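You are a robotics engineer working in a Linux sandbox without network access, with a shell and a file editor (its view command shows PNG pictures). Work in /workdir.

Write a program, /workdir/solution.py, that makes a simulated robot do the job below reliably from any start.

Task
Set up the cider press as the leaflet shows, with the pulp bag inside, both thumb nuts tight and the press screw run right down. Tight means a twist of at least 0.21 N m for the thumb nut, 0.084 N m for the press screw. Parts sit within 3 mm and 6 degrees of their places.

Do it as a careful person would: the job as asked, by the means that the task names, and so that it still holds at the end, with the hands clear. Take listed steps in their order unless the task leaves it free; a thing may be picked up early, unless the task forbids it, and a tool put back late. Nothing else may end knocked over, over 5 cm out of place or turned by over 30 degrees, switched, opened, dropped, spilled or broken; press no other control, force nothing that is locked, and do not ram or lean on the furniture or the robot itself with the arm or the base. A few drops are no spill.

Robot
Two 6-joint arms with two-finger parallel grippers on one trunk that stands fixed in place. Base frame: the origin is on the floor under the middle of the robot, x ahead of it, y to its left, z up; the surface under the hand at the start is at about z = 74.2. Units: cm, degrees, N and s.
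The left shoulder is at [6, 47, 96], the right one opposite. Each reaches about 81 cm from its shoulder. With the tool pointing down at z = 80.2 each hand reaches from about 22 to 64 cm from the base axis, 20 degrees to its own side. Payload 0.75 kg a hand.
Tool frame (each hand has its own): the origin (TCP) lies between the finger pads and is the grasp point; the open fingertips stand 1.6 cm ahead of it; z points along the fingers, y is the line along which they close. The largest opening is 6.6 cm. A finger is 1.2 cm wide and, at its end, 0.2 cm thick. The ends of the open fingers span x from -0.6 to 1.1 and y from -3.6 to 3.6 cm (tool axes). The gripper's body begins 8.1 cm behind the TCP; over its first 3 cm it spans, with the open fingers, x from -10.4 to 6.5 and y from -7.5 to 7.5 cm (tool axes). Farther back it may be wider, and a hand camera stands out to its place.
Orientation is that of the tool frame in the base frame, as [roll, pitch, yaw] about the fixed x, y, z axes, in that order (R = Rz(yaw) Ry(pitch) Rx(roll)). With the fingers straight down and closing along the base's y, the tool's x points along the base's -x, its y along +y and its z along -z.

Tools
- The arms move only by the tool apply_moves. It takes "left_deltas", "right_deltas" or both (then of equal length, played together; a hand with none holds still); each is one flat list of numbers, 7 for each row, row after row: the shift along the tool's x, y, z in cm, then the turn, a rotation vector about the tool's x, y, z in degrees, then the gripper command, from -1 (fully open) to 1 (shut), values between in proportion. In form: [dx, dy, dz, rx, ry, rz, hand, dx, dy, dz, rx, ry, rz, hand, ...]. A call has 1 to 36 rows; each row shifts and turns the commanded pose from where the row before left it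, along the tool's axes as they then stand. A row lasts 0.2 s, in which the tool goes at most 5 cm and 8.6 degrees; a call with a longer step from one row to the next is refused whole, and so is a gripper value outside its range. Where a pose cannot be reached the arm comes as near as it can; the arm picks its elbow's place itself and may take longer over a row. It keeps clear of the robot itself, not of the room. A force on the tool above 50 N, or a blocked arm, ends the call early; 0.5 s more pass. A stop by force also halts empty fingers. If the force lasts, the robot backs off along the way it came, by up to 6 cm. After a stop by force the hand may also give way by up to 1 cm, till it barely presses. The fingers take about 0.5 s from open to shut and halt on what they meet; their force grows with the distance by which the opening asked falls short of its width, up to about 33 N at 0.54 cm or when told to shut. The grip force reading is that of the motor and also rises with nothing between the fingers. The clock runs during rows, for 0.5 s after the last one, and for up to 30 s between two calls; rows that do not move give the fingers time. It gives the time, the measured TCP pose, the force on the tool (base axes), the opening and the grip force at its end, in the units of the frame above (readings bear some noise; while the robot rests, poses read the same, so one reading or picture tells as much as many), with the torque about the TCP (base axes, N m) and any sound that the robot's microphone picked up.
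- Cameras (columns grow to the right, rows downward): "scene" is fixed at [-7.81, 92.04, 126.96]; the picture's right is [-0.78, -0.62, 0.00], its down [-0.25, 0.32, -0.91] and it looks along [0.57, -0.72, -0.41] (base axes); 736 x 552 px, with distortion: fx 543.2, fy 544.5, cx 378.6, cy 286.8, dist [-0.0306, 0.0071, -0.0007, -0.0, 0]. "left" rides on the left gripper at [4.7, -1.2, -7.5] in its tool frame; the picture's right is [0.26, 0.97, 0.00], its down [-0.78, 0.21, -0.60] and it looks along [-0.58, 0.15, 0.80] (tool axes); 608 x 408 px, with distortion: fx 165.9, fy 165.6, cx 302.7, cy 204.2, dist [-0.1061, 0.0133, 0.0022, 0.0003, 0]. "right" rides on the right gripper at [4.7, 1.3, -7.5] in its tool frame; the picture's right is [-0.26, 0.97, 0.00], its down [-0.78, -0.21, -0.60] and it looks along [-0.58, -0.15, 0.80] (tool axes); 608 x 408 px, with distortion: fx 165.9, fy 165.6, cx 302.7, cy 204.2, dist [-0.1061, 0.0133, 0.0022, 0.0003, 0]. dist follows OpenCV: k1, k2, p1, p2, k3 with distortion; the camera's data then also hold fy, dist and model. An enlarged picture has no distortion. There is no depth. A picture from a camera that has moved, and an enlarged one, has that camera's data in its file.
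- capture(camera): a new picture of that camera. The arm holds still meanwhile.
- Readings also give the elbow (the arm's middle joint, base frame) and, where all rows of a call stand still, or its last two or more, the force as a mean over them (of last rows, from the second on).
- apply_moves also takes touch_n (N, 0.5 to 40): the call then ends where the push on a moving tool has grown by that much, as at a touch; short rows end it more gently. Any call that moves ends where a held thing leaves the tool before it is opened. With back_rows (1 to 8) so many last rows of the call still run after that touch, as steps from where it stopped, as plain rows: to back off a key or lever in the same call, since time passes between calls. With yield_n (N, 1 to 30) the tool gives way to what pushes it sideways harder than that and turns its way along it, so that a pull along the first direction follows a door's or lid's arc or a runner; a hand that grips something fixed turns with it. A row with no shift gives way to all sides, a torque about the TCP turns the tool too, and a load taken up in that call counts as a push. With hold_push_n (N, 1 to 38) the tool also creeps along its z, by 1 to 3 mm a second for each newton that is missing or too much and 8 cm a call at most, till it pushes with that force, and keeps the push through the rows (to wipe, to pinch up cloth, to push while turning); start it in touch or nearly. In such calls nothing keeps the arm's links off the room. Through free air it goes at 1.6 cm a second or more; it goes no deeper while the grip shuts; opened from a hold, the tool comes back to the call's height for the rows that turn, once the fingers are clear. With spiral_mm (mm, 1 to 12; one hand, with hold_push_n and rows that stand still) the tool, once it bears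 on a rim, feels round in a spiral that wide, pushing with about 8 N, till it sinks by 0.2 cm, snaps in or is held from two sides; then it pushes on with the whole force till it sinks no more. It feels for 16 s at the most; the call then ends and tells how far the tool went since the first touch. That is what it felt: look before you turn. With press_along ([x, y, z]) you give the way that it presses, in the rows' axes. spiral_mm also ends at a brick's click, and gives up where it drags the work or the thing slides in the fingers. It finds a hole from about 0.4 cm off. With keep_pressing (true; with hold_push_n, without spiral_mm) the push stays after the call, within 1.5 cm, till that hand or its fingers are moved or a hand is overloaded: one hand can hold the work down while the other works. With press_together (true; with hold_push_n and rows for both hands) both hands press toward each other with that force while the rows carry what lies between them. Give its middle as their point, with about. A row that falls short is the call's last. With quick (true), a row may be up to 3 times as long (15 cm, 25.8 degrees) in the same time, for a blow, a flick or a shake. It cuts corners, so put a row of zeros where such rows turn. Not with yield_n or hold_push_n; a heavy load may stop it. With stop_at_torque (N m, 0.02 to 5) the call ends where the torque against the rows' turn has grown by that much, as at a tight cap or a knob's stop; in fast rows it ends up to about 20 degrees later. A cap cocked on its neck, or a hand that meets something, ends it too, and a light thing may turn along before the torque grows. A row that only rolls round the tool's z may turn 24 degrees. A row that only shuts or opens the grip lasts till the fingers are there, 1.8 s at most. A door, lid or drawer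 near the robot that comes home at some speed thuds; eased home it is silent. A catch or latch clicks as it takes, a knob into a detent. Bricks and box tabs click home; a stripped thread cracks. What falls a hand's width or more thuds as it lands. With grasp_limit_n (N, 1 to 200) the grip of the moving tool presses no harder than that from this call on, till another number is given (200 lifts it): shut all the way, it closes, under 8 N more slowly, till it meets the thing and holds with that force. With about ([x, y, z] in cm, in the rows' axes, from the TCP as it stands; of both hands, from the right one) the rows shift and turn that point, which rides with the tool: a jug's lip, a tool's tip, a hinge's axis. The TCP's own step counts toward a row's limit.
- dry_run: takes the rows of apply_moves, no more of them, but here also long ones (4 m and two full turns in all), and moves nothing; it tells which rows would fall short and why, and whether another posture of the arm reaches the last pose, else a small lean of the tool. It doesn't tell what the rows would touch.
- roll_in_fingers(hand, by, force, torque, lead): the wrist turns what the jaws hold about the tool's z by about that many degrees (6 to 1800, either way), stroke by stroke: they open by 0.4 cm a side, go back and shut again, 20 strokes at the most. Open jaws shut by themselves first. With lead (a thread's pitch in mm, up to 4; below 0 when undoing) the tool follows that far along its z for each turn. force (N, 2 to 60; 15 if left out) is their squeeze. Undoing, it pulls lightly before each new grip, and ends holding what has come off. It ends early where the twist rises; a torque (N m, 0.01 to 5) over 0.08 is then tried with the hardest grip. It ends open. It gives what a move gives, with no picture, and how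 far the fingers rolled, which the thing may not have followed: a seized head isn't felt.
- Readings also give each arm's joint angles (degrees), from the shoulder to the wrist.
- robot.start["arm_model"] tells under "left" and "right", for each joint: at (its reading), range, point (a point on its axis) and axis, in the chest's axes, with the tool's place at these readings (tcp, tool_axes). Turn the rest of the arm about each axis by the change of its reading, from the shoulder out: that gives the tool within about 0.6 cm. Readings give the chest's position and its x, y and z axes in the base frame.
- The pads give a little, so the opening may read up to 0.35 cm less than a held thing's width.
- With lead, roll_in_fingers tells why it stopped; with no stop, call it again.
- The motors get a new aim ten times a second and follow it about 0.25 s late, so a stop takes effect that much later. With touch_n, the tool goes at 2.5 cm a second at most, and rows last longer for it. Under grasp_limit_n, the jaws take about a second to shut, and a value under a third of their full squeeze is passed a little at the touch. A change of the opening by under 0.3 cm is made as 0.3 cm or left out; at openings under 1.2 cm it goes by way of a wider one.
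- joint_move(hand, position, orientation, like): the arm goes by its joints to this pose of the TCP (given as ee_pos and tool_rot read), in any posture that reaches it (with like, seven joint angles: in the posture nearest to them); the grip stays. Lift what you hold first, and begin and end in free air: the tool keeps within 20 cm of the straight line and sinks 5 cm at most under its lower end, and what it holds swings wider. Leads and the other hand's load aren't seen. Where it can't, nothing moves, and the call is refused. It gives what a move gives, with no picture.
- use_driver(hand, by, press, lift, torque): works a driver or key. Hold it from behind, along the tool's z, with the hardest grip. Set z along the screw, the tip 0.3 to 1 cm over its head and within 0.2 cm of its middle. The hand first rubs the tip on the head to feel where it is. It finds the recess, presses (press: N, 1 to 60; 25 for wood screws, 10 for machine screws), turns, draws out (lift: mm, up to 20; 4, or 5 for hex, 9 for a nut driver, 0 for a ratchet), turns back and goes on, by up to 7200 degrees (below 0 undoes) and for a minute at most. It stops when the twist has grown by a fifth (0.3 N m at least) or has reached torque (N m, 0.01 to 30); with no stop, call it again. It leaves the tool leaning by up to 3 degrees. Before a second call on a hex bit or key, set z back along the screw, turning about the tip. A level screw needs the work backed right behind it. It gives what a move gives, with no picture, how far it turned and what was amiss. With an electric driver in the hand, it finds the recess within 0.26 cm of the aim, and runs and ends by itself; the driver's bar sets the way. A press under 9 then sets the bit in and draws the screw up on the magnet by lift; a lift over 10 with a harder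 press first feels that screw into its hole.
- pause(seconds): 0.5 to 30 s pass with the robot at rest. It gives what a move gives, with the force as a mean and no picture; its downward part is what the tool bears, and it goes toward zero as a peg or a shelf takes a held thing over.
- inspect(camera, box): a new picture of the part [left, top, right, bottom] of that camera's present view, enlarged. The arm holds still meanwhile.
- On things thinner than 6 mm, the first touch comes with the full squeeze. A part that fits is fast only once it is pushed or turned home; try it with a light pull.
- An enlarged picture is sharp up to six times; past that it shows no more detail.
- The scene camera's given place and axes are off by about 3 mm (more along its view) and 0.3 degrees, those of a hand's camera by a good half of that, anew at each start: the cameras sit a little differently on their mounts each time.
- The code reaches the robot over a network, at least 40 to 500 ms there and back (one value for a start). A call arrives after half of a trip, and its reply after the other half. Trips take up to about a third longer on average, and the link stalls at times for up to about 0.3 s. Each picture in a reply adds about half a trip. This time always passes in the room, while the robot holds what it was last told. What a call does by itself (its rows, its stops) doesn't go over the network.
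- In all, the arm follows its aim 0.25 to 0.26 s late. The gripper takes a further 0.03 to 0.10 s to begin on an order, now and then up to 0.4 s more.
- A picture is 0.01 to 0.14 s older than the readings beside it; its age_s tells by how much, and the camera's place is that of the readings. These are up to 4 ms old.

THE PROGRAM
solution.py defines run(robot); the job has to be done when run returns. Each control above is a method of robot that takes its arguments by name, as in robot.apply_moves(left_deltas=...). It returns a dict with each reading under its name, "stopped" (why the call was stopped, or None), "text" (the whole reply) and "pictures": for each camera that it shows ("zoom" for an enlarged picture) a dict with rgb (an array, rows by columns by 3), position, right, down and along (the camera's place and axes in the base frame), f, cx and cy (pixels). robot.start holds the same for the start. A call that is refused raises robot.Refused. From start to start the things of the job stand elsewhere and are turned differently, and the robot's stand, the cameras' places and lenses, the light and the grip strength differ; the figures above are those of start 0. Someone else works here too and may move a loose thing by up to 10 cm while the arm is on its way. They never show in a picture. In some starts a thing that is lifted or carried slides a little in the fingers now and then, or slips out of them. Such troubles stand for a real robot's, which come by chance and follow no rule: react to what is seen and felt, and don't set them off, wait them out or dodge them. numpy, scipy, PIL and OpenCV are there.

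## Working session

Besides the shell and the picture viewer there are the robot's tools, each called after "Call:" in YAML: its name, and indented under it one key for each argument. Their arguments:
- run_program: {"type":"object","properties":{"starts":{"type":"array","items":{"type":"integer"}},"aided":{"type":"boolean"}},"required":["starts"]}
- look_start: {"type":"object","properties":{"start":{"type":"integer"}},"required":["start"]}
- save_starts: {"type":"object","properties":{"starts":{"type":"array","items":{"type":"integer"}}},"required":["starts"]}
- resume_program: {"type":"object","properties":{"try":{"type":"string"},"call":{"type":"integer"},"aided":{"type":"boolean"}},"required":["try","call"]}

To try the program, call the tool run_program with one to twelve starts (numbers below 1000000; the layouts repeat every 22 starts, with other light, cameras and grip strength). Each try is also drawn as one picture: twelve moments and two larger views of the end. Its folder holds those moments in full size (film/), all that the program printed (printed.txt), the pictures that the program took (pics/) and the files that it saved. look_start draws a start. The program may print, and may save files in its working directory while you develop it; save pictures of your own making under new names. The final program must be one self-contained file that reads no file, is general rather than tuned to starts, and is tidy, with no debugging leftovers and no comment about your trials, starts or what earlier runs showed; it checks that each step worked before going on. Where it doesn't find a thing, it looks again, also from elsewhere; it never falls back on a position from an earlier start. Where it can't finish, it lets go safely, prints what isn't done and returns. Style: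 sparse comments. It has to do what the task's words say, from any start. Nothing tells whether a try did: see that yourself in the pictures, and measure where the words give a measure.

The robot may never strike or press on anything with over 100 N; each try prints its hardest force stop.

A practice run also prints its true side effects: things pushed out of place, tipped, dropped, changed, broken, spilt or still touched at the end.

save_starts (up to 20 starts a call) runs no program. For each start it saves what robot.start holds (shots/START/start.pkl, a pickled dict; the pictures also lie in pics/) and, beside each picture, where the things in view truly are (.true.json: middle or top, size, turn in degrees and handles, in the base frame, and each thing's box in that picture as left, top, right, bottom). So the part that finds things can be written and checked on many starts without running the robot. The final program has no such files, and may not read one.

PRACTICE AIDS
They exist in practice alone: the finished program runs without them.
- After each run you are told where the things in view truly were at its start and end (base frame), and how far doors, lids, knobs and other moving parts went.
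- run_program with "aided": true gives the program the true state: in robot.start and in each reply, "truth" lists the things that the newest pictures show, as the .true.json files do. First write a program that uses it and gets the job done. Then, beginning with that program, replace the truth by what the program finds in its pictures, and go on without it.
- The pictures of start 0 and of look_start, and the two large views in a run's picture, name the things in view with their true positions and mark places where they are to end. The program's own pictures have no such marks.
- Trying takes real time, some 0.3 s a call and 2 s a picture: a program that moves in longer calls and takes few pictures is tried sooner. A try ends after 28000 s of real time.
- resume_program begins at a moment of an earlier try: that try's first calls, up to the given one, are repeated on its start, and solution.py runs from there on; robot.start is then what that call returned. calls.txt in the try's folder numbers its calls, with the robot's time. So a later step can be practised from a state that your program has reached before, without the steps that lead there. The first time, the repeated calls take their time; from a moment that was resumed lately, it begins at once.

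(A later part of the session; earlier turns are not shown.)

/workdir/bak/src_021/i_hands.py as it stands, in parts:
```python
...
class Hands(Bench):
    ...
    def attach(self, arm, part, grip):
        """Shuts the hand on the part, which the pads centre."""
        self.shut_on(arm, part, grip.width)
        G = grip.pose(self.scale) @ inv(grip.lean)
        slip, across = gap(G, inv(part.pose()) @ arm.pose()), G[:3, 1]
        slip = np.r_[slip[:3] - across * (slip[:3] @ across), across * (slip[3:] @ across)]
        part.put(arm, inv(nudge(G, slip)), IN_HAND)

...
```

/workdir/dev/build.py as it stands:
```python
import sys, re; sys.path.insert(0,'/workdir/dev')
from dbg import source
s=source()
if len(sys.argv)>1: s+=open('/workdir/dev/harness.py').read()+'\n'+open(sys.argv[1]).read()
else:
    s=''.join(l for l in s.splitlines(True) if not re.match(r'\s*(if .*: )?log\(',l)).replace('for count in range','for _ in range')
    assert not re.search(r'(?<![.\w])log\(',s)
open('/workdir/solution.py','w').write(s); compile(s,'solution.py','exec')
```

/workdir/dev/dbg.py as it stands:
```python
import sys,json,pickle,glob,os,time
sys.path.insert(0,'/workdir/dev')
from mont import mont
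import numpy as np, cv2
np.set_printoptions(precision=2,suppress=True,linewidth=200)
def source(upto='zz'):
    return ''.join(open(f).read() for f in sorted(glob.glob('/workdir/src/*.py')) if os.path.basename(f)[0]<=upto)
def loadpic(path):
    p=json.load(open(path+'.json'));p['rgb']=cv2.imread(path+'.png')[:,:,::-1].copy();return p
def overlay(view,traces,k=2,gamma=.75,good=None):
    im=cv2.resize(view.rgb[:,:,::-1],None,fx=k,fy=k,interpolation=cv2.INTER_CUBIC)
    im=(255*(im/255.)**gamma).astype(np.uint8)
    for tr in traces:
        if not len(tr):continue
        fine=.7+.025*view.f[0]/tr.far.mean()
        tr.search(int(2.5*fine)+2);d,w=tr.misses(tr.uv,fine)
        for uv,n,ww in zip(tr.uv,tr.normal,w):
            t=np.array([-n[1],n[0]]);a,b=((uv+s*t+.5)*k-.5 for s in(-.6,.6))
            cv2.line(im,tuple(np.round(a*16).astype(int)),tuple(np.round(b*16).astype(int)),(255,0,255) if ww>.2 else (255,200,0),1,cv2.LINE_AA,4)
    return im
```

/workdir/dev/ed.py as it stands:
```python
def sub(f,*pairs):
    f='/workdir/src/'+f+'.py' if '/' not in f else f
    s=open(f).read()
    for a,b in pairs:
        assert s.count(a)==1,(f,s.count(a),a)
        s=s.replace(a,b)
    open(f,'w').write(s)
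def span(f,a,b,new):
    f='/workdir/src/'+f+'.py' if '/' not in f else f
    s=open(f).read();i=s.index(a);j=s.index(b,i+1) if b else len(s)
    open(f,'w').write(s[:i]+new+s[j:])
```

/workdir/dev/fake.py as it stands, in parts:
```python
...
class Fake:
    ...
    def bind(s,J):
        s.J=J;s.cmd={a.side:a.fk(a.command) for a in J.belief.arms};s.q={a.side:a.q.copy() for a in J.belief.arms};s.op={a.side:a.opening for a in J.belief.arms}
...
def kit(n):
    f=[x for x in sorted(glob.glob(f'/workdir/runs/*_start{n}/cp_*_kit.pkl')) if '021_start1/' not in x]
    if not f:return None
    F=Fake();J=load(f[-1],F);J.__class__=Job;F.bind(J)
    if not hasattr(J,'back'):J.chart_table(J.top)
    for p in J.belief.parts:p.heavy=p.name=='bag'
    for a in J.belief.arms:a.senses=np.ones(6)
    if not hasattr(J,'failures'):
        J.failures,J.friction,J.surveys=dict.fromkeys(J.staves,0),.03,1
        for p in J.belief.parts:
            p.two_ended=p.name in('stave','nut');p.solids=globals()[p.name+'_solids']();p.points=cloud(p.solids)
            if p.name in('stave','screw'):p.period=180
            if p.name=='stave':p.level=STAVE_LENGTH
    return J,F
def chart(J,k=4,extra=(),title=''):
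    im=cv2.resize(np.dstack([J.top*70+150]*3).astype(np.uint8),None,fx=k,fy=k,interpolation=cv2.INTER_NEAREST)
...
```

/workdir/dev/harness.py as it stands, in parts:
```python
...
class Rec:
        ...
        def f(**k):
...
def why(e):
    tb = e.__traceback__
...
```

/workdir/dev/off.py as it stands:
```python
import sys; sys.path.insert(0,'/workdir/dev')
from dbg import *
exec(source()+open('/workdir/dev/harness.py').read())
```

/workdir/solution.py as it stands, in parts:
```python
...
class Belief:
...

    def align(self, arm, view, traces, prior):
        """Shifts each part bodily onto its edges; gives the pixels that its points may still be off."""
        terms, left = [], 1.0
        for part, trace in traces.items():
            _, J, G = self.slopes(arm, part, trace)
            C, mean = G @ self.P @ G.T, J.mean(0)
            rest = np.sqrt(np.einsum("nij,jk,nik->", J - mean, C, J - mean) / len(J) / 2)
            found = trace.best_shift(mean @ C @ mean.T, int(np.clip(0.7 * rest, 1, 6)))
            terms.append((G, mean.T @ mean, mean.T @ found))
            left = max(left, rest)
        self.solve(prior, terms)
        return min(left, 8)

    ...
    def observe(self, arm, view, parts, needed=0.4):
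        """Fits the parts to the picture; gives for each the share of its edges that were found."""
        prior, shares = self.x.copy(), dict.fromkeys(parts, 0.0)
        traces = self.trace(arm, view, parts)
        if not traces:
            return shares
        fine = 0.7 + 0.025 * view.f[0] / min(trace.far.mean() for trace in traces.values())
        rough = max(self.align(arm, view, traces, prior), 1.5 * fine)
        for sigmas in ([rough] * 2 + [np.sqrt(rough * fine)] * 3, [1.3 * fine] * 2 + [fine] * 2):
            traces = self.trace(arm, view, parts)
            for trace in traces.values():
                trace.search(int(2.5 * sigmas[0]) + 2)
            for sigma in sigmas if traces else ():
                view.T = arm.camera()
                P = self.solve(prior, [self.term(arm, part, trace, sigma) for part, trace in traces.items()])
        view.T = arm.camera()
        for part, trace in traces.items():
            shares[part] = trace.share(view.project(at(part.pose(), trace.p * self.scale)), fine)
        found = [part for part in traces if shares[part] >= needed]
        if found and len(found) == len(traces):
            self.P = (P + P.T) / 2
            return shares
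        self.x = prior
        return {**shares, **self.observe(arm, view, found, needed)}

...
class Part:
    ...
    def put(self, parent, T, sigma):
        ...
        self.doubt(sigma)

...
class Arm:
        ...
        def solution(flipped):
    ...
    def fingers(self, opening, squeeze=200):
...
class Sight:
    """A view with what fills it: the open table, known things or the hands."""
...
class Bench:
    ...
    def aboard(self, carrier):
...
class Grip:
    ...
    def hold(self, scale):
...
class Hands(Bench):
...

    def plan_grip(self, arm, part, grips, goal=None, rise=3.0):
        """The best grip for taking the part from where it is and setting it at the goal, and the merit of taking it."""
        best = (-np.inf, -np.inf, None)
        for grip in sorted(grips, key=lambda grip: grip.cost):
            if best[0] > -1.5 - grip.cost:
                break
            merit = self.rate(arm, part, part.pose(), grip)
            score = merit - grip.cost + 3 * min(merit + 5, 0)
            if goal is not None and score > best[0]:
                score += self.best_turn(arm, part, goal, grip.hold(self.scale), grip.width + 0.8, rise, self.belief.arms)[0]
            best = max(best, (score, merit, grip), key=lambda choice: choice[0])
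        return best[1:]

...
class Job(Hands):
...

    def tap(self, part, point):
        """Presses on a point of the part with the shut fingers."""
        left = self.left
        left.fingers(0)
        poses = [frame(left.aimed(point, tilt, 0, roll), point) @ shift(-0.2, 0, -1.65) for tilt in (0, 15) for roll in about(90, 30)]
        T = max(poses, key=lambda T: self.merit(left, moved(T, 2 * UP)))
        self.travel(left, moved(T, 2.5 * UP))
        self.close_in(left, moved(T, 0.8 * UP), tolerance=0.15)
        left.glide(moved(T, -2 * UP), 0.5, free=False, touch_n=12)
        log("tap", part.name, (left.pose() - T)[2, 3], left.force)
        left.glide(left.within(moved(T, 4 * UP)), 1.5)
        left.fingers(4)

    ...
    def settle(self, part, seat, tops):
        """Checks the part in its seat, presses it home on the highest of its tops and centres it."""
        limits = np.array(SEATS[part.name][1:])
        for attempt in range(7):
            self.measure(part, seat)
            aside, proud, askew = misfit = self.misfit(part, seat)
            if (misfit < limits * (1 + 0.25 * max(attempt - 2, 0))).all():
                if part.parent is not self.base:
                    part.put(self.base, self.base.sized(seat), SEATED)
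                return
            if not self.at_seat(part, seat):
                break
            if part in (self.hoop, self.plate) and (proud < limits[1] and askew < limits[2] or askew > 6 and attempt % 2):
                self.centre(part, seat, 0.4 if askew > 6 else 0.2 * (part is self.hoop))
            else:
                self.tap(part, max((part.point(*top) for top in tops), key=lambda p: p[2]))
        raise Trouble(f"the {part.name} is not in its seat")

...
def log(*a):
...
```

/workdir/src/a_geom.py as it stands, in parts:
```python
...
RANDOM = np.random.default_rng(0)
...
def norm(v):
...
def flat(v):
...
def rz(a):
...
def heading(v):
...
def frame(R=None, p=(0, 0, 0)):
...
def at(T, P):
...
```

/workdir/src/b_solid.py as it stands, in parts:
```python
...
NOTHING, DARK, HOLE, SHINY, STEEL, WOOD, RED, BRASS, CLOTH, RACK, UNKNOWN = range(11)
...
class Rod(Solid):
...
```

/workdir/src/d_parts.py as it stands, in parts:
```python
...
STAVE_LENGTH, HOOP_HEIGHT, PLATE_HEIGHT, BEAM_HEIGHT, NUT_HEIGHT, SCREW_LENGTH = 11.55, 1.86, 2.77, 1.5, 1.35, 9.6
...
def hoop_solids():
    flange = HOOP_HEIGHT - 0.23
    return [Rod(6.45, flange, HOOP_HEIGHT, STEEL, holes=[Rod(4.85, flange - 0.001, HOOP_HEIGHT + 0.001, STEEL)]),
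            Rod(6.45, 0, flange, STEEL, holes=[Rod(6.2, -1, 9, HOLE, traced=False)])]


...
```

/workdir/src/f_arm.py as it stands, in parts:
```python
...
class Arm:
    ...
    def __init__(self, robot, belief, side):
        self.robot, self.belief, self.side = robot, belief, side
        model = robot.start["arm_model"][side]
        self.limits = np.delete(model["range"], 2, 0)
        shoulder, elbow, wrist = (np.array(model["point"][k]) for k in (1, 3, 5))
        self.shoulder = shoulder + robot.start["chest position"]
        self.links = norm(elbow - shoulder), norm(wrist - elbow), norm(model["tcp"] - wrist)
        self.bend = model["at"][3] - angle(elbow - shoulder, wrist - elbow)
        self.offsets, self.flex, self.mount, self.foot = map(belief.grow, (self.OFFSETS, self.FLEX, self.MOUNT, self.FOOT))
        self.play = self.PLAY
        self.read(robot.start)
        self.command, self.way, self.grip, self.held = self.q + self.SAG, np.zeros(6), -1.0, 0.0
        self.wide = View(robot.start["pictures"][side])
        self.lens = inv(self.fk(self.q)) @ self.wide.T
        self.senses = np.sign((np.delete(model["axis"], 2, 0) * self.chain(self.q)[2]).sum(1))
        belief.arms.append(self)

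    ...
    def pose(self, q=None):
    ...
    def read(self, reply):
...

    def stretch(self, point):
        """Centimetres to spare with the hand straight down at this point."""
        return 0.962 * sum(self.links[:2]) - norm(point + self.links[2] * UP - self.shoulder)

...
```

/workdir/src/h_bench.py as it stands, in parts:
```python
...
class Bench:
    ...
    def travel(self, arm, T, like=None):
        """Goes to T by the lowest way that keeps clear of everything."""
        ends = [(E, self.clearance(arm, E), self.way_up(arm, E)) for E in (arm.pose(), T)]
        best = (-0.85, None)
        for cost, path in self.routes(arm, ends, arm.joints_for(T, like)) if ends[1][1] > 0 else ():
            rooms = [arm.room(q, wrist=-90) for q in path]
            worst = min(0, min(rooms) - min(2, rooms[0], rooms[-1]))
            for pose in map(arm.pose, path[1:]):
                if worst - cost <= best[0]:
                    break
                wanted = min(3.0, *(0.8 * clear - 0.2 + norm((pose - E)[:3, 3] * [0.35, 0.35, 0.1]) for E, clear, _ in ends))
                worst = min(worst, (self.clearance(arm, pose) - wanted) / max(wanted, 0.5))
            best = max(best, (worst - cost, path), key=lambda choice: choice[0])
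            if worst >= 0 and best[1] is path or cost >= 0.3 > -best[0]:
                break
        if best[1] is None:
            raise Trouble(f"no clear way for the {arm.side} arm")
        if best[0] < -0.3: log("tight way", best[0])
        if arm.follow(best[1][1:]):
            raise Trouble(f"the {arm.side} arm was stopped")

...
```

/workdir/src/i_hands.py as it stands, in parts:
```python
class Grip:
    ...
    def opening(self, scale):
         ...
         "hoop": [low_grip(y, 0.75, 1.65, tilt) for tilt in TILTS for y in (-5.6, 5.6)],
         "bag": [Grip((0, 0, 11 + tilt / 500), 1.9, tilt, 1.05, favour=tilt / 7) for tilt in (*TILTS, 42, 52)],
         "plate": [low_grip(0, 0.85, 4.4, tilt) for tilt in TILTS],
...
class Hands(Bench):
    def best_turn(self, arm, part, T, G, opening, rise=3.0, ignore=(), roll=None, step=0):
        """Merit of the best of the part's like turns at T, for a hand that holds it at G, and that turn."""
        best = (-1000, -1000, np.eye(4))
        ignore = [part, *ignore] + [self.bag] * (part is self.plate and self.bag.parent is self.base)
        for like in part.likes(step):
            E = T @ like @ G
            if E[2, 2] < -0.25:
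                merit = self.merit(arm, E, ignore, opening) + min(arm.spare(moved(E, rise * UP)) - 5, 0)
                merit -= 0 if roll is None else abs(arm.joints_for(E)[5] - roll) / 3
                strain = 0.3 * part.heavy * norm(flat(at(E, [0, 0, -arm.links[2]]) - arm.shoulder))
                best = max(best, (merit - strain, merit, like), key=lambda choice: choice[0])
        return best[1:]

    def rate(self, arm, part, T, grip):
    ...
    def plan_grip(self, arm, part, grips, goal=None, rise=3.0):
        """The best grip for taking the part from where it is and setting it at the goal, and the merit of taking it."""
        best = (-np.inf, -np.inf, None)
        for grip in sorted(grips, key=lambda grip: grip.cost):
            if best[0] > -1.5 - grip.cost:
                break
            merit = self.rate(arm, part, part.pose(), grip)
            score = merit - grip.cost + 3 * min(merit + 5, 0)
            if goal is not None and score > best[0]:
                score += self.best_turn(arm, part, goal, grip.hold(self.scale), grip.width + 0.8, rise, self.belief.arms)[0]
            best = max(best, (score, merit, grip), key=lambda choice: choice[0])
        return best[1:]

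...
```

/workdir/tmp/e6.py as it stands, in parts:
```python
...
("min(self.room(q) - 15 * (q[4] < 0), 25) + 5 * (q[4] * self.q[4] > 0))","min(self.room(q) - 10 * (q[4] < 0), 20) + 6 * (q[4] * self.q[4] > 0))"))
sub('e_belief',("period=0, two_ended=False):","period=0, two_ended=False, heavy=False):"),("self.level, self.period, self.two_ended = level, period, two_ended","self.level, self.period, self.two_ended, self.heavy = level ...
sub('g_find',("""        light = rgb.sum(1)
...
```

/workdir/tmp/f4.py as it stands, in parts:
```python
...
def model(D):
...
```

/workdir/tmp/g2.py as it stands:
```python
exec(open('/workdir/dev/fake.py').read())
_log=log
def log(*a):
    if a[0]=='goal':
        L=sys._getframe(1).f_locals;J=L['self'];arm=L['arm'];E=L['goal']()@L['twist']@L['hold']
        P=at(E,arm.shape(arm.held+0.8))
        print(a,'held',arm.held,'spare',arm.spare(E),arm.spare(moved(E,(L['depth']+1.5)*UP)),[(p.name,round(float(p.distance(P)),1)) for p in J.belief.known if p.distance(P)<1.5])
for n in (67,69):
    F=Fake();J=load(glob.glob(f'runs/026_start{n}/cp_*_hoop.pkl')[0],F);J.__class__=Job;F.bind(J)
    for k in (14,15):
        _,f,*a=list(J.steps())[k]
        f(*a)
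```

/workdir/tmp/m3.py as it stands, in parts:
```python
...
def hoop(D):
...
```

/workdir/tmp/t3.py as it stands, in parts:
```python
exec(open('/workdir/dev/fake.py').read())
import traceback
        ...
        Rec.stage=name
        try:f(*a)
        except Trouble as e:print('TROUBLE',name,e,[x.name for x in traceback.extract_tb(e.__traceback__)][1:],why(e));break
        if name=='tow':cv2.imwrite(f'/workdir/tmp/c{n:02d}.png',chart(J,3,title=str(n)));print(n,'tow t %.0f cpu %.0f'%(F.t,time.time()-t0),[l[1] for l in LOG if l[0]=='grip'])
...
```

```bash
cd /workdir && sed -n 1,32p src/b_solid.py; sed -n '/^class Rod/,$p' src/b_solid.py | head -22
```

```text
# ---------------------------------------------------------------- solids

NOTHING, DARK, HOLE, SHINY, STEEL, WOOD, RED, BRASS, CLOTH, RACK, UNKNOWN = range(11)
# Brightness rank of each material; the sign of an edge is trusted where ranks differ by 2 or more.
RANK = np.array([3, 1, -1, 3, np.nan, 2, 2, np.nan, 2.5, 1, np.nan])


class Solid:
    """A convex solid with convex holes, given in its own frame T within a part."""

    def __init__(self, material, T=None, holes=(), traced=True, creases=False):
        self.material, self.holes, self.traced, self.creases = material, holes, traced, creases
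        self.T = np.eye(4) if T is None else T
        self.back = inv(self.T)

    def cast(self, eye, D):
        t0, t1 = self.span(at(self.back, eye), D @ self.T[:3, :3])
        t0 = np.maximum(t0, 0)
        material = np.full(len(D), self.material)
        hit = np.flatnonzero(t0 < t1)
        for hole in self.holes if len(hit) else ():
            s0, s1 = hole.span(at(hole.back, eye), D[hit] @ hole.T[:3, :3])
            inside = (s0 <= t0[hit]) & (s1 > t0[hit])
            t0[hit[inside]] = s1[inside]
            material[hit[inside]] = hole.material
        return np.where(t0 < t1, t0, np.inf), material

    def distance(self, P):
        outside = self.beyond(at(self.back, P))
        return np.maximum(outside, -self.holes[0].distance(P)) if self.holes else outside
class Rod(Solid):
    def __init__(self, r, z0, z1, material, **kw):
        super().__init__(material, **kw)
        self.r, self.z0, self.z1 = r, z0, z1
        self.points = np.r_[circle(r, 12, z0), circle(r, 12, z1)]

    def span(self, eye, D):
        t0, t1 = plane_span(np.array([UP, -UP]), np.array([self.z1, -self.z0]), eye, D)
        a, b = (D[:, :2] ** 2).sum(1) + 1e-12, D[:, :2] @ eye[:2]
        root = b * b - a * (eye[:2] @ eye[:2] - self.r ** 2)
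        half = np.sqrt(np.maximum(root, 0))
        return np.maximum(t0, (-b - half) / a), np.where(root > 0, np.minimum(t1, (-b + half) / a), -np.inf)

    def beyond(self, P):
        x, y, z = P.T
        return np.maximum(np.hypot(x, y) - self.r, np.maximum(z - self.z1, self.z0 - z))

    def outline(self, eye):
        lines = [np.r_[c, c[:1]] for c in (circle(self.r, 96, self.z1), circle(self.r, 96, self.z0))]
        d = norm(eye[:2])
        if self.z1 - self.z0 < 0.15:
            return lines[:1]
```

```bash
cd /workdir && export OMP_NUM_THREADS=1 OPENBLAS_NUM_THREADS=1 && python3 - <<'EOF'
import sys; sys.path.insert(0,'/workdir/dev')
from ed import *
sub('d_parts',("""    return [Rod(6.45, flange, HOOP_HEIGHT, STEEL, holes=[Rod(4.85, flange - 0.001, HOOP_HEIGHT + 0.001, STEEL)]),
""","""    eye = [Rod(4.85, -9, 9, STEEL, traced=False), Rod(4.85, flange - 0.001, HOOP_HEIGHT + 0.001, STEEL)]
    return [Rod(6.45, flange, HOOP_HEIGHT, STEEL, holes=eye),
"""))
EOF
sed -i 's/for n in (67,69)/for n in (66,67,68,69,74,75,76,77)/; s/print(a,.held.,arm.held,.spare.,arm.spare(E),arm.spare(moved(E,(L\[.depth.\]+1.5)\*UP)),/print(a[1],round(a[2],1),"tilt %.0f reach %.0f"%(angle(E[:3,2],-UP),norm(flat(arm.pose()[:3,3]-arm.shoulder))),/' tmp/g2.py; python3 tmp/g2.py
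```

```text
bag -11.5 tilt 42 reach 57 [('stave', 0.7), ('stave', 1.0), ('stave', 0.7), ('stave', 1.0), ('hoop', 0.1)]
plate -11.7 tilt 15 reach 51 [('stave', 1.5), ('hoop', 0.0), ('bag', 1.4)]
bag -12.4 tilt 52 reach 49 [('stave', 0.4), ('stave', 0.3), ('stave', 0.3), ('stave', 0.7), ('hoop', 0.0)]
plate -11.8 tilt 0 reach 43 [('hoop', 0.0), ('bag', 1.4)]
bag -12.5 tilt 52 reach 34 [('stave', 0.4), ('stave', 0.3), ('stave', 0.3), ('stave', 0.8), ('hoop', 0.0)]Traceback (most recent call last):
  File "/workdir/tmp/g2.py", line 12, in <module>
    f(*a)
    ~^^^^
  File "<string>", line 2232, in mount
  File "<string>", line 1769, in lower
  File "<string>", line 1309, in travel
Trouble: no clear way for the left arm
```

```bash
cd /workdir && export OMP_NUM_THREADS=1 OPENBLAS_NUM_THREADS=1 && python3 - <<'EOF'
s=open('tmp/g2.py').read()
s=s.replace("F.bind(J)\n","F.bind(J)\n    if len(sys.argv)<2:J.hoop.solids=hoop_solids()\n").replace("        f(*a)","        try:f(*a)\n        except Trouble as e:print(n,e,why(e));break")
open('tmp/g2.py','w').write(s)
s=open('dev/fake.py').read()
s=s.replace("    return J,F\n","    J.hoop.solids=hoop_solids();J.bound={}\n    return J,F\n");open('dev/fake.py','w').write(s)
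EOF
python3 tmp/g2.py; python3 tmp/g2.py old | grep "^[67]"
```

```text
bag -1.6 tilt 30 reach 57 [('base', 1.4), ('stave', 1.4), ('stave', 1.3), ('stave', 1.5), ('stave', 1.3), ('hoop', 0.9)]
plate -0.7 tilt 0 reach 51 [('hoop', 1.3), ('bag', 1.4)]
bag -1.9 tilt 30 reach 49 [('base', 1.5), ('stave', 1.4), ('stave', 1.3), ('stave', 1.2), ('hoop', 0.9)]
plate -0.7 tilt 0 reach 43 [('hoop', 1.3), ('bag', 1.4)]
bag -1.5 tilt 30 reach 34 [('stave', 1.3), ('stave', 1.3), ('stave', 1.5), ('hoop', 0.9)]
plate -0.8 tilt 0 reach 42 [('hoop', 1.2), ('bag', 1.4)]
bag -2.2 tilt 42 reach 47 [('stave', 0.9), ('stave', 1.2), ('stave', 0.9), ('stave', 1.2), ('hoop', 0.7)]
plate -0.8 tilt 0 reach 35 [('hoop', 1.3), ('bag', 1.5)]
bag -1.9 tilt 42 reach 49 [('base', 0.7), ('stave', 1.0), ('stave', 1.2), ('stave', 1.0), ('hoop', 0.7)]
plate -0.8 tilt 0 reach 36 [('hoop', 1.3)]
bag -1.4 tilt 30 reach 48 [('stave', 1.3), ('stave', 1.3), ('hoop', 1.0)]
plate -0.7 tilt 0 reach 41 [('hoop', 1.3), ('bag', 1.4)]
bag -2.0 tilt 42 reach 51 [('base', 0.7), ('stave', 1.0), ('stave', 1.2), ('stave', 1.0), ('hoop', 0.7)]
plate -0.7 tilt 0 reach 30 [('hoop', 1.3)]
bag -2.1 tilt 42 reach 49 [('stave', 1.1), ('stave', 0.8), ('stave', 1.1), ('stave', 0.8), ('hoop', 0.6)]
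plate -0.8 tilt 0 reach 42 [('hoop', 1.2), ('bag', 1.4)]
68 no clear way for the left arm best -0.8; start [38. 37. 89.] nut 2.7/2.7 room 6 [-13.  -7. 155.  14. -19. -11.]; end [ 42.  19. 102.] hoop 2.3/2.3 room 25 [-25.  -2. 116. -59.  37.  77.]
```

```bash
cd /workdir && export OMP_NUM_THREADS=1 OPENBLAS_NUM_THREADS=1 && python3 - <<'EOF'
import sys; sys.path.insert(0,'/workdir/dev')
from ed import *
sub('i_hands',(", 1.9, tilt, 1.05, favour=tilt / 7)",", 1.9, tilt, 1.05)"),
("""                strain = 0.3 * part.heavy * norm(flat(at(E, [0, 0, -arm.links[2]]) - arm.shoulder))
                best = max(best, (merit - strain, merit, like), key=lambda choice: choice[0])
""","""                best = max(best, (merit - part.heavy * arm.strain(E), merit, like), key=lambda choice: choice[0])
"""),
("""            merit = self.rate(arm, part, part.pose(), grip)
            score = merit - grip.cost + 3 * min(merit + 5, 0)
""","""            G = grip.pose(self.scale)
            merit, like = self.best_turn(arm, part, part.pose(), G, grip.opening(self.scale), ignore=self.belief.arms)
            score = merit - grip.cost + 3 * min(merit + 5, 0) - part.heavy * arm.strain(part.pose() @ like @ G)
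"""))
sub('f_arm',("""    def stretch(self, point):""","""    def strain(self, T):
        \"\"\"A cost for holding a heavy load with the wrist far out.\"\"\"
        return 0.4 * max(norm(flat(at(T, [0, 0, -self.links[2]]) - self.shoulder)) - 34, 0)

    def stretch(self, point):"""))
EOF
python3 tmp/g2.py | grep -v plate | cut -c1-30; (python3 -W error::UserWarning tmp/t3.py 0 1 2 3 4 5 > tmp/t3a.txt 2>&1 &  python3 tmp/t3.py 6 7 8 9 10 11 > tmp/t3b.txt 2>&1; wait); cat tmp/t3a.txt tmp/t3b.txt | grep -v " tow t\|lower best" | sed 's/st[RL][0-9] //g' | cut -c1-220 | head -70
```

```text
bag -1.6 tilt 30 reach 57 [('b
bag -0.9 tilt 15 reach 49 [('h
bag -0.7 tilt 0 reach 34 [('ho
bag -1.8 tilt 30 reach 48 [('s
bag -0.7 tilt 15 reach 47 [('h
bag -0.8 tilt 15 reach 49 [('h
bag -1.5 tilt 30 reach 49 [('s
bag -0.7 tilt 15 reach 49 [('h
0 t 1295 cpu 34 flips 0 hoL1 baL0 plL0 beL2 nuL1 nuL2 scR2 [np.float64(-0.31), np.float64(-0.47)]
1 t 1367 cpu 32 flips 6 hoL1 baL0 plL0 beL3 nuL1 nuL1 scR2 []
2 t 1309 cpu 29 flips 4 hoL1 baL0 plL0 beL2 nuL1 nuL1 scR5 []
3 t 1387 cpu 32 flips 2 hoL1 baL0 plL0 beL1 nuL1 nuL1 scR3 []
s0 pick best -0.4; start [ 26. -35. 109.] stave 19.4/8.0 room 32 [ 30. -25. 108.   2.  94.  29.]; end [ 28. -54.  90.] stave 3.0/3.0 room 19 [ -46.   18.  121.   36.   94. -156.]; mid [ 33. -54.  90.] stave 1.7/1.7 room 
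s1 pick best -0.5; start [ 36. -13. 101.] base 8.2/8.2 room 40 [  26.    9.  108. -108.  -65.   70.]; end [ 36. -54.  90.] stave 2.4/2.4 room 27 [ -37.   25.  108.   43.   95. -148.]; mid [ 38. -51.  91.] stave 1.3/1.3 r
4 t 1421 cpu 36 flips 2 hoL1 baL0 plL0 beL2 nuL1 nuL1 scR2 [np.float64(-0.43), np.float64(-0.52), np.float64(-0.39)]
5 t 1358 cpu 33 flips 2 hoL1 baL0 plL0 beL2 nuL2 nuL1 scR1 []
6 t 1297 cpu 27 flips 4 hoL1 baL0 plL1 beL2 nuL2 nuL1 scR1 []
7 t 1357 cpu 30 flips 4 hoL1 baL0 plL1 beL1 nuL1 nuL1 scR2 []
8 t 1347 cpu 31 flips 2 hoL1 baL0 plL0 beL2 nuL1 nuL1 scR5 []
9 t 1348 cpu 30 flips 2 hoL1 baL0 plL1 beL2 nuL1 nuL2 scR103* scR2 []
10 t 1425 cpu 35 flips 4 hoL1 baL0 plL0 beL1 nuL1 nuL2 scR2 [np.float64(-0.4)]
11 t 1365 cpu 33 flips 4 hoL1 baL0 plL0 beL2 nuL1 nuL1 scR2 []
```

```bash
cd /workdir && export OMP_NUM_THREADS=1 OPENBLAS_NUM_THREADS=1 && python3 - <<'EOF'
import sys; sys.path.insert(0,'/workdir/dev')
from ed import *
sub('f_arm',("""np.delete(model["range"], 2, 0)
""","""np.delete(model["range"], 2, 0) + np.outer([2, 0, 2, 2, 2, 2], [1, -1])
"""))
sub('h_bench',("min(2, rooms[0], rooms[-1])","min(0.4, rooms[0], rooms[-1])"))
sub('/workdir/dev/fake.py',("J.bound={}\n","J.bound={}\n    for a in J.belief.arms:\n        if a.limits[0,1]>174:a.limits=a.limits+np.outer([2,0,2,2,2,2],[1,-1])\n"))
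EOF
(python3 -W error::UserWarning tmp/t3.py 0 1 2 3 4 5 > tmp/t3a.txt 2>&1 &  python3 tmp/t3.py 6 7 8 9 10 11 > tmp/t3b.txt 2>&1; wait); cat tmp/t3a.txt tmp/t3b.txt | grep -v " tow t\|lower best" | sed 's/st[RL][0-9] //g' | cut -c1-220 | head -70
cat > dev/m_b.py <<'EOF'
N=int(os.getcwd().split('start')[-1].split('_')[0]) if 'start' in os.getcwd() else -1
TRIES=6
EOF
python3 dev/build.py dev/m_b.py; rm -rf bak/src_027; cp -r src bak/src_027
```

```text
0 t 1295 cpu 32 flips 0 hoL1 baL0 plL0 beL2 nuL1 nuL2 scR2 [np.float64(-0.31), np.float64(-0.47)]
1 t 1367 cpu 31 flips 6 hoL1 baL0 plL0 beL3 nuL1 nuL1 scR2 []
2 t 1309 cpu 29 flips 4 hoL1 baL0 plL0 beL2 nuL1 nuL1 scR5 []
3 t 1385 cpu 31 flips 2 hoL1 baL0 plL0 beL1 nuL1 nuL1 scR3 []
4 t 1419 cpu 33 flips 2 hoL1 baL0 plL0 beL2 nuL1 nuL1 scR2 []
5 t 1358 cpu 33 flips 2 hoL1 baL0 plL0 beL2 nuL2 nuL1 scR1 []
6 t 1297 cpu 27 flips 4 hoL1 baL0 plL1 beL2 nuL2 nuL1 scR1 []
7 t 1357 cpu 30 flips 4 hoL1 baL0 plL1 beL1 nuL1 nuL1 scR2 []
8 t 1339 cpu 30 flips 2 hoL1 baL0 plL0 beL2 nuL1 nuL1 scR5 []
9 t 1348 cpu 30 flips 2 hoL1 baL0 plL1 beL2 nuL1 nuL2 scR103* scR2 []
10 t 1425 cpu 35 flips 4 hoL1 baL0 plL0 beL1 nuL1 nuL2 scR2 [np.float64(-0.4)]
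11 t 1365 cpu 34 flips 4 hoL1 baL0 plL0 beL2 nuL1 nuL1 scR2 []
```

```bash
cd /workdir && python3 dev/build.py && awk 'length>135{print FNR": "length": "$0}' solution.py | cut -c1-200; sed -n 1,40p solution.py; python3 - <<'EOF'
import ast,re
s=open('/workdir/solution.py').read();t=ast.parse(s)
names=[n.name for n in ast.walk(t) if isinstance(n,(ast.FunctionDef,ast.ClassDef))]+[x.id for n in t.body if isinstance(n,ast.Assign) for x in ast.walk(n.targets[0]) if isinstance(x,ast.Name)]+[a.asname or a.name for n in t.body if isinstance(n,(ast.Import,ast.ImportFrom)) for a in n.names]
print([n for n in names if len(re.findall(r'\b'+n+r'\b',s))<2])
for f in ast.walk(t):
    if isinstance(f,ast.FunctionDef):
        st={x.id for x in ast.walk(f) if isinstance(x,ast.Name) and isinstance(x.ctx,ast.Store)}|{a.arg for a in f.args.args}
        ld={x.id for x in ast.walk(f) if isinstance(x,ast.Name) and isinstance(x.ctx,ast.Load)}
        if st-ld-{'_','self'}: print(f.name,st-ld-{'_','self'})
EOF
```

```text
1396: 136:         likeness = min(Sight(arm, view).likeness(arm, parts) for parts in [[part]] + [self.aboard(part)] * (part is self.rack) if parts)
1842: 139:             draws = [(pinch, np.clip(RANDOM.normal(u, spread * np.r_[2, 2, 2, 0.3, 1, 1, 0]), -1, 1)) for _, _, pinch, u in found[:8] * 10]
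1937: 164:                         if (any(self.best_turn(arm, part, goal @ lie, grip.hold(self.scale), grip.width + 0.8, ignore=self.belief.arms)[0] > -4.5 for grip in grips)
2256: 139:         part.put(self.base, frame(rz(heading(T[:3, 0])), [x * self.scale, 0, T[2, 3]]), [0.04, 0.04, 0.2, 0.5, 0.5, 8 * (part.period > 0)])
from itertools import product

import cv2
import numpy as np
from scipy.cluster.vq import kmeans2, vq
from scipy.linalg import block_diag, eigvalsh
from scipy.spatial import ConvexHull
from scipy.spatial.transform import Rotation

UP = np.array([0.0, 0.0, 1.0])
RAD = np.pi / 180
RANDOM = np.random.default_rng(0)


class Trouble(Exception):
    pass


class Dropped(Trouble):
    pass


class Unseen(Trouble):
    pass


# ---------------------------------------------------------------- geometry (cm, degrees)

def norm(v):
    return float(np.linalg.norm(v))


def unit(v):
    v = np.asarray(v, float)
    return v / max(norm(v), 1e-12)


def flat(v):
    return np.array([v[0], v[1], 0.0])

['__len__']
outline {'eye'}
align {'view'}
tap {'part'}
settle {'aside'}
```

```bash
cd /workdir && export OMP_NUM_THREADS=1 OPENBLAS_NUM_THREADS=1 && python3 - <<'EOF'
import sys; sys.path.insert(0,'/workdir/dev')
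from ed import *
s=open('src/a_geom.py').read()
open('src/a_geom.py','w').write('''"""Sets up the cider press.

Models of the parts are fitted to the hand cameras' pictures, which also calibrates the arms. The left hand draws
the base within reach and fits the parts in the leaflet's order; the right hand passes it what lies on its side.
Each step is checked, and begun again after a mishap."""
'''+s)
sub('h_bench',("""        likeness = min(Sight(arm, view).likeness(arm, parts) for parts in [[part]] + [self.aboard(part)] * (part is self.rack) if parts)
""","""        groups = [[part], self.aboard(part) * (part is self.rack)]
        likeness = min(Sight(arm, view).likeness(arm, parts) for parts in groups if parts)
"""))
sub('i_hands',("""            draws = [(pinch, np.clip(RANDOM.normal(u, spread * np.r_[2, 2, 2, 0.3, 1, 1, 0]), -1, 1)) for _, _, pinch, u in found[:8] * 10]
""","""            sigma = spread * np.r_[2, 2, 2, 0.3, 1, 1, 0]
            draws = [(pinch, np.clip(RANDOM.normal(u, sigma), -1, 1)) for _, _, pinch, u in found[:8] * 10]
"""),
("""                        if (any(self.best_turn(arm, part, goal @ lie, grip.hold(self.scale), grip.width + 0.8, ignore=self.belief.arms)[0] > -4.5 for grip in grips)
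""","""                        if (any(self.rate_held(arm, part, goal @ lie, grip) > -4.5 for grip in grips)
"""),
("""                score += self.best_turn(arm, part, goal, grip.hold(self.scale), grip.width + 0.8, rise, self.belief.arms)[0]
""","""                score += self.rate_held(arm, part, goal, grip, rise)
"""),
("""    def plan_grip(self,""","""    def rate_held(self, arm, part, T, grip, rise=3.0):
        return self.best_turn(arm, part, T, grip.hold(self.scale), grip.width + 0.8, rise, self.belief.arms)[0]

    def plan_grip(self,"""))
sub('j_job',("""        part.put(self.base, frame(rz(heading(T[:3, 0])), [x * self.scale, 0, T[2, 3]]), [0.04, 0.04, 0.2, 0.5, 0.5, 8 * (part.period > 0)])
""","""        sigma = [0.04, 0.04, 0.2, 0.5, 0.5, 8 * (part.period > 0)]
        part.put(self.base, frame(rz(heading(T[:3, 0])), [x * self.scale, 0, T[2, 3]]), sigma)
"""),
("""    def tap(self, part, point):
        \"\"\"Presses on a point of the part with the shut fingers.\"\"\"""","""    def tap(self, point):
        \"\"\"Presses on a point with the shut fingers.\"\"\""""),
('log("tap", part.name, ','log("tap", '),("self.tap(part, max(","self.tap(max("),
("aside, proud, askew = misfit =","_, proud, askew = misfit ="))
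sub('e_belief',("def align(self, arm, view, traces, prior)","def align(self, arm, traces, prior)"),("self.align(arm, view, traces, prior)","self.align(arm, traces, prior)"))
EOF
python3 tmp/t3.py 9 | cut -c1-100; python3 dev/build.py; rm -rf bak/src_027; cp -r src bak/src_027; cp solution.py bak/clean_027.py; grep -n "open(\|import" solution.py
```

```text
9 tow t 106 cpu 4 ['nut', 'nut']
9 t 1348 cpu 30 flips 2 stR0 stR0 stR0 stR0 stR0 stR1 stR0 stR1 stR1 stR1 hoL1 baL0 plL1 beL2 nuL1 n
6:from itertools import product
8:import cv2
9:import numpy as np
10:from scipy.cluster.vq import kmeans2, vq
11:from scipy.linalg import block_diag, eigvalsh
12:from scipy.spatial import ConvexHull
13:from scipy.spatial.transform import Rotation
```

```bash
cd /workdir && ls && wc solution.py && diff solution.py bak/clean_027.py && echo same && ls runs | tail -12
```

```text
bak
dev
pics
runs
shots
solution.py
src
start0
tmp
  2384  15544 124435 solution.py
same
025_start51
025_start53
025_start54
025_start55
026_start66
026_start67
026_start68
026_start69
026_start74
026_start75
026_start76
026_start77
```

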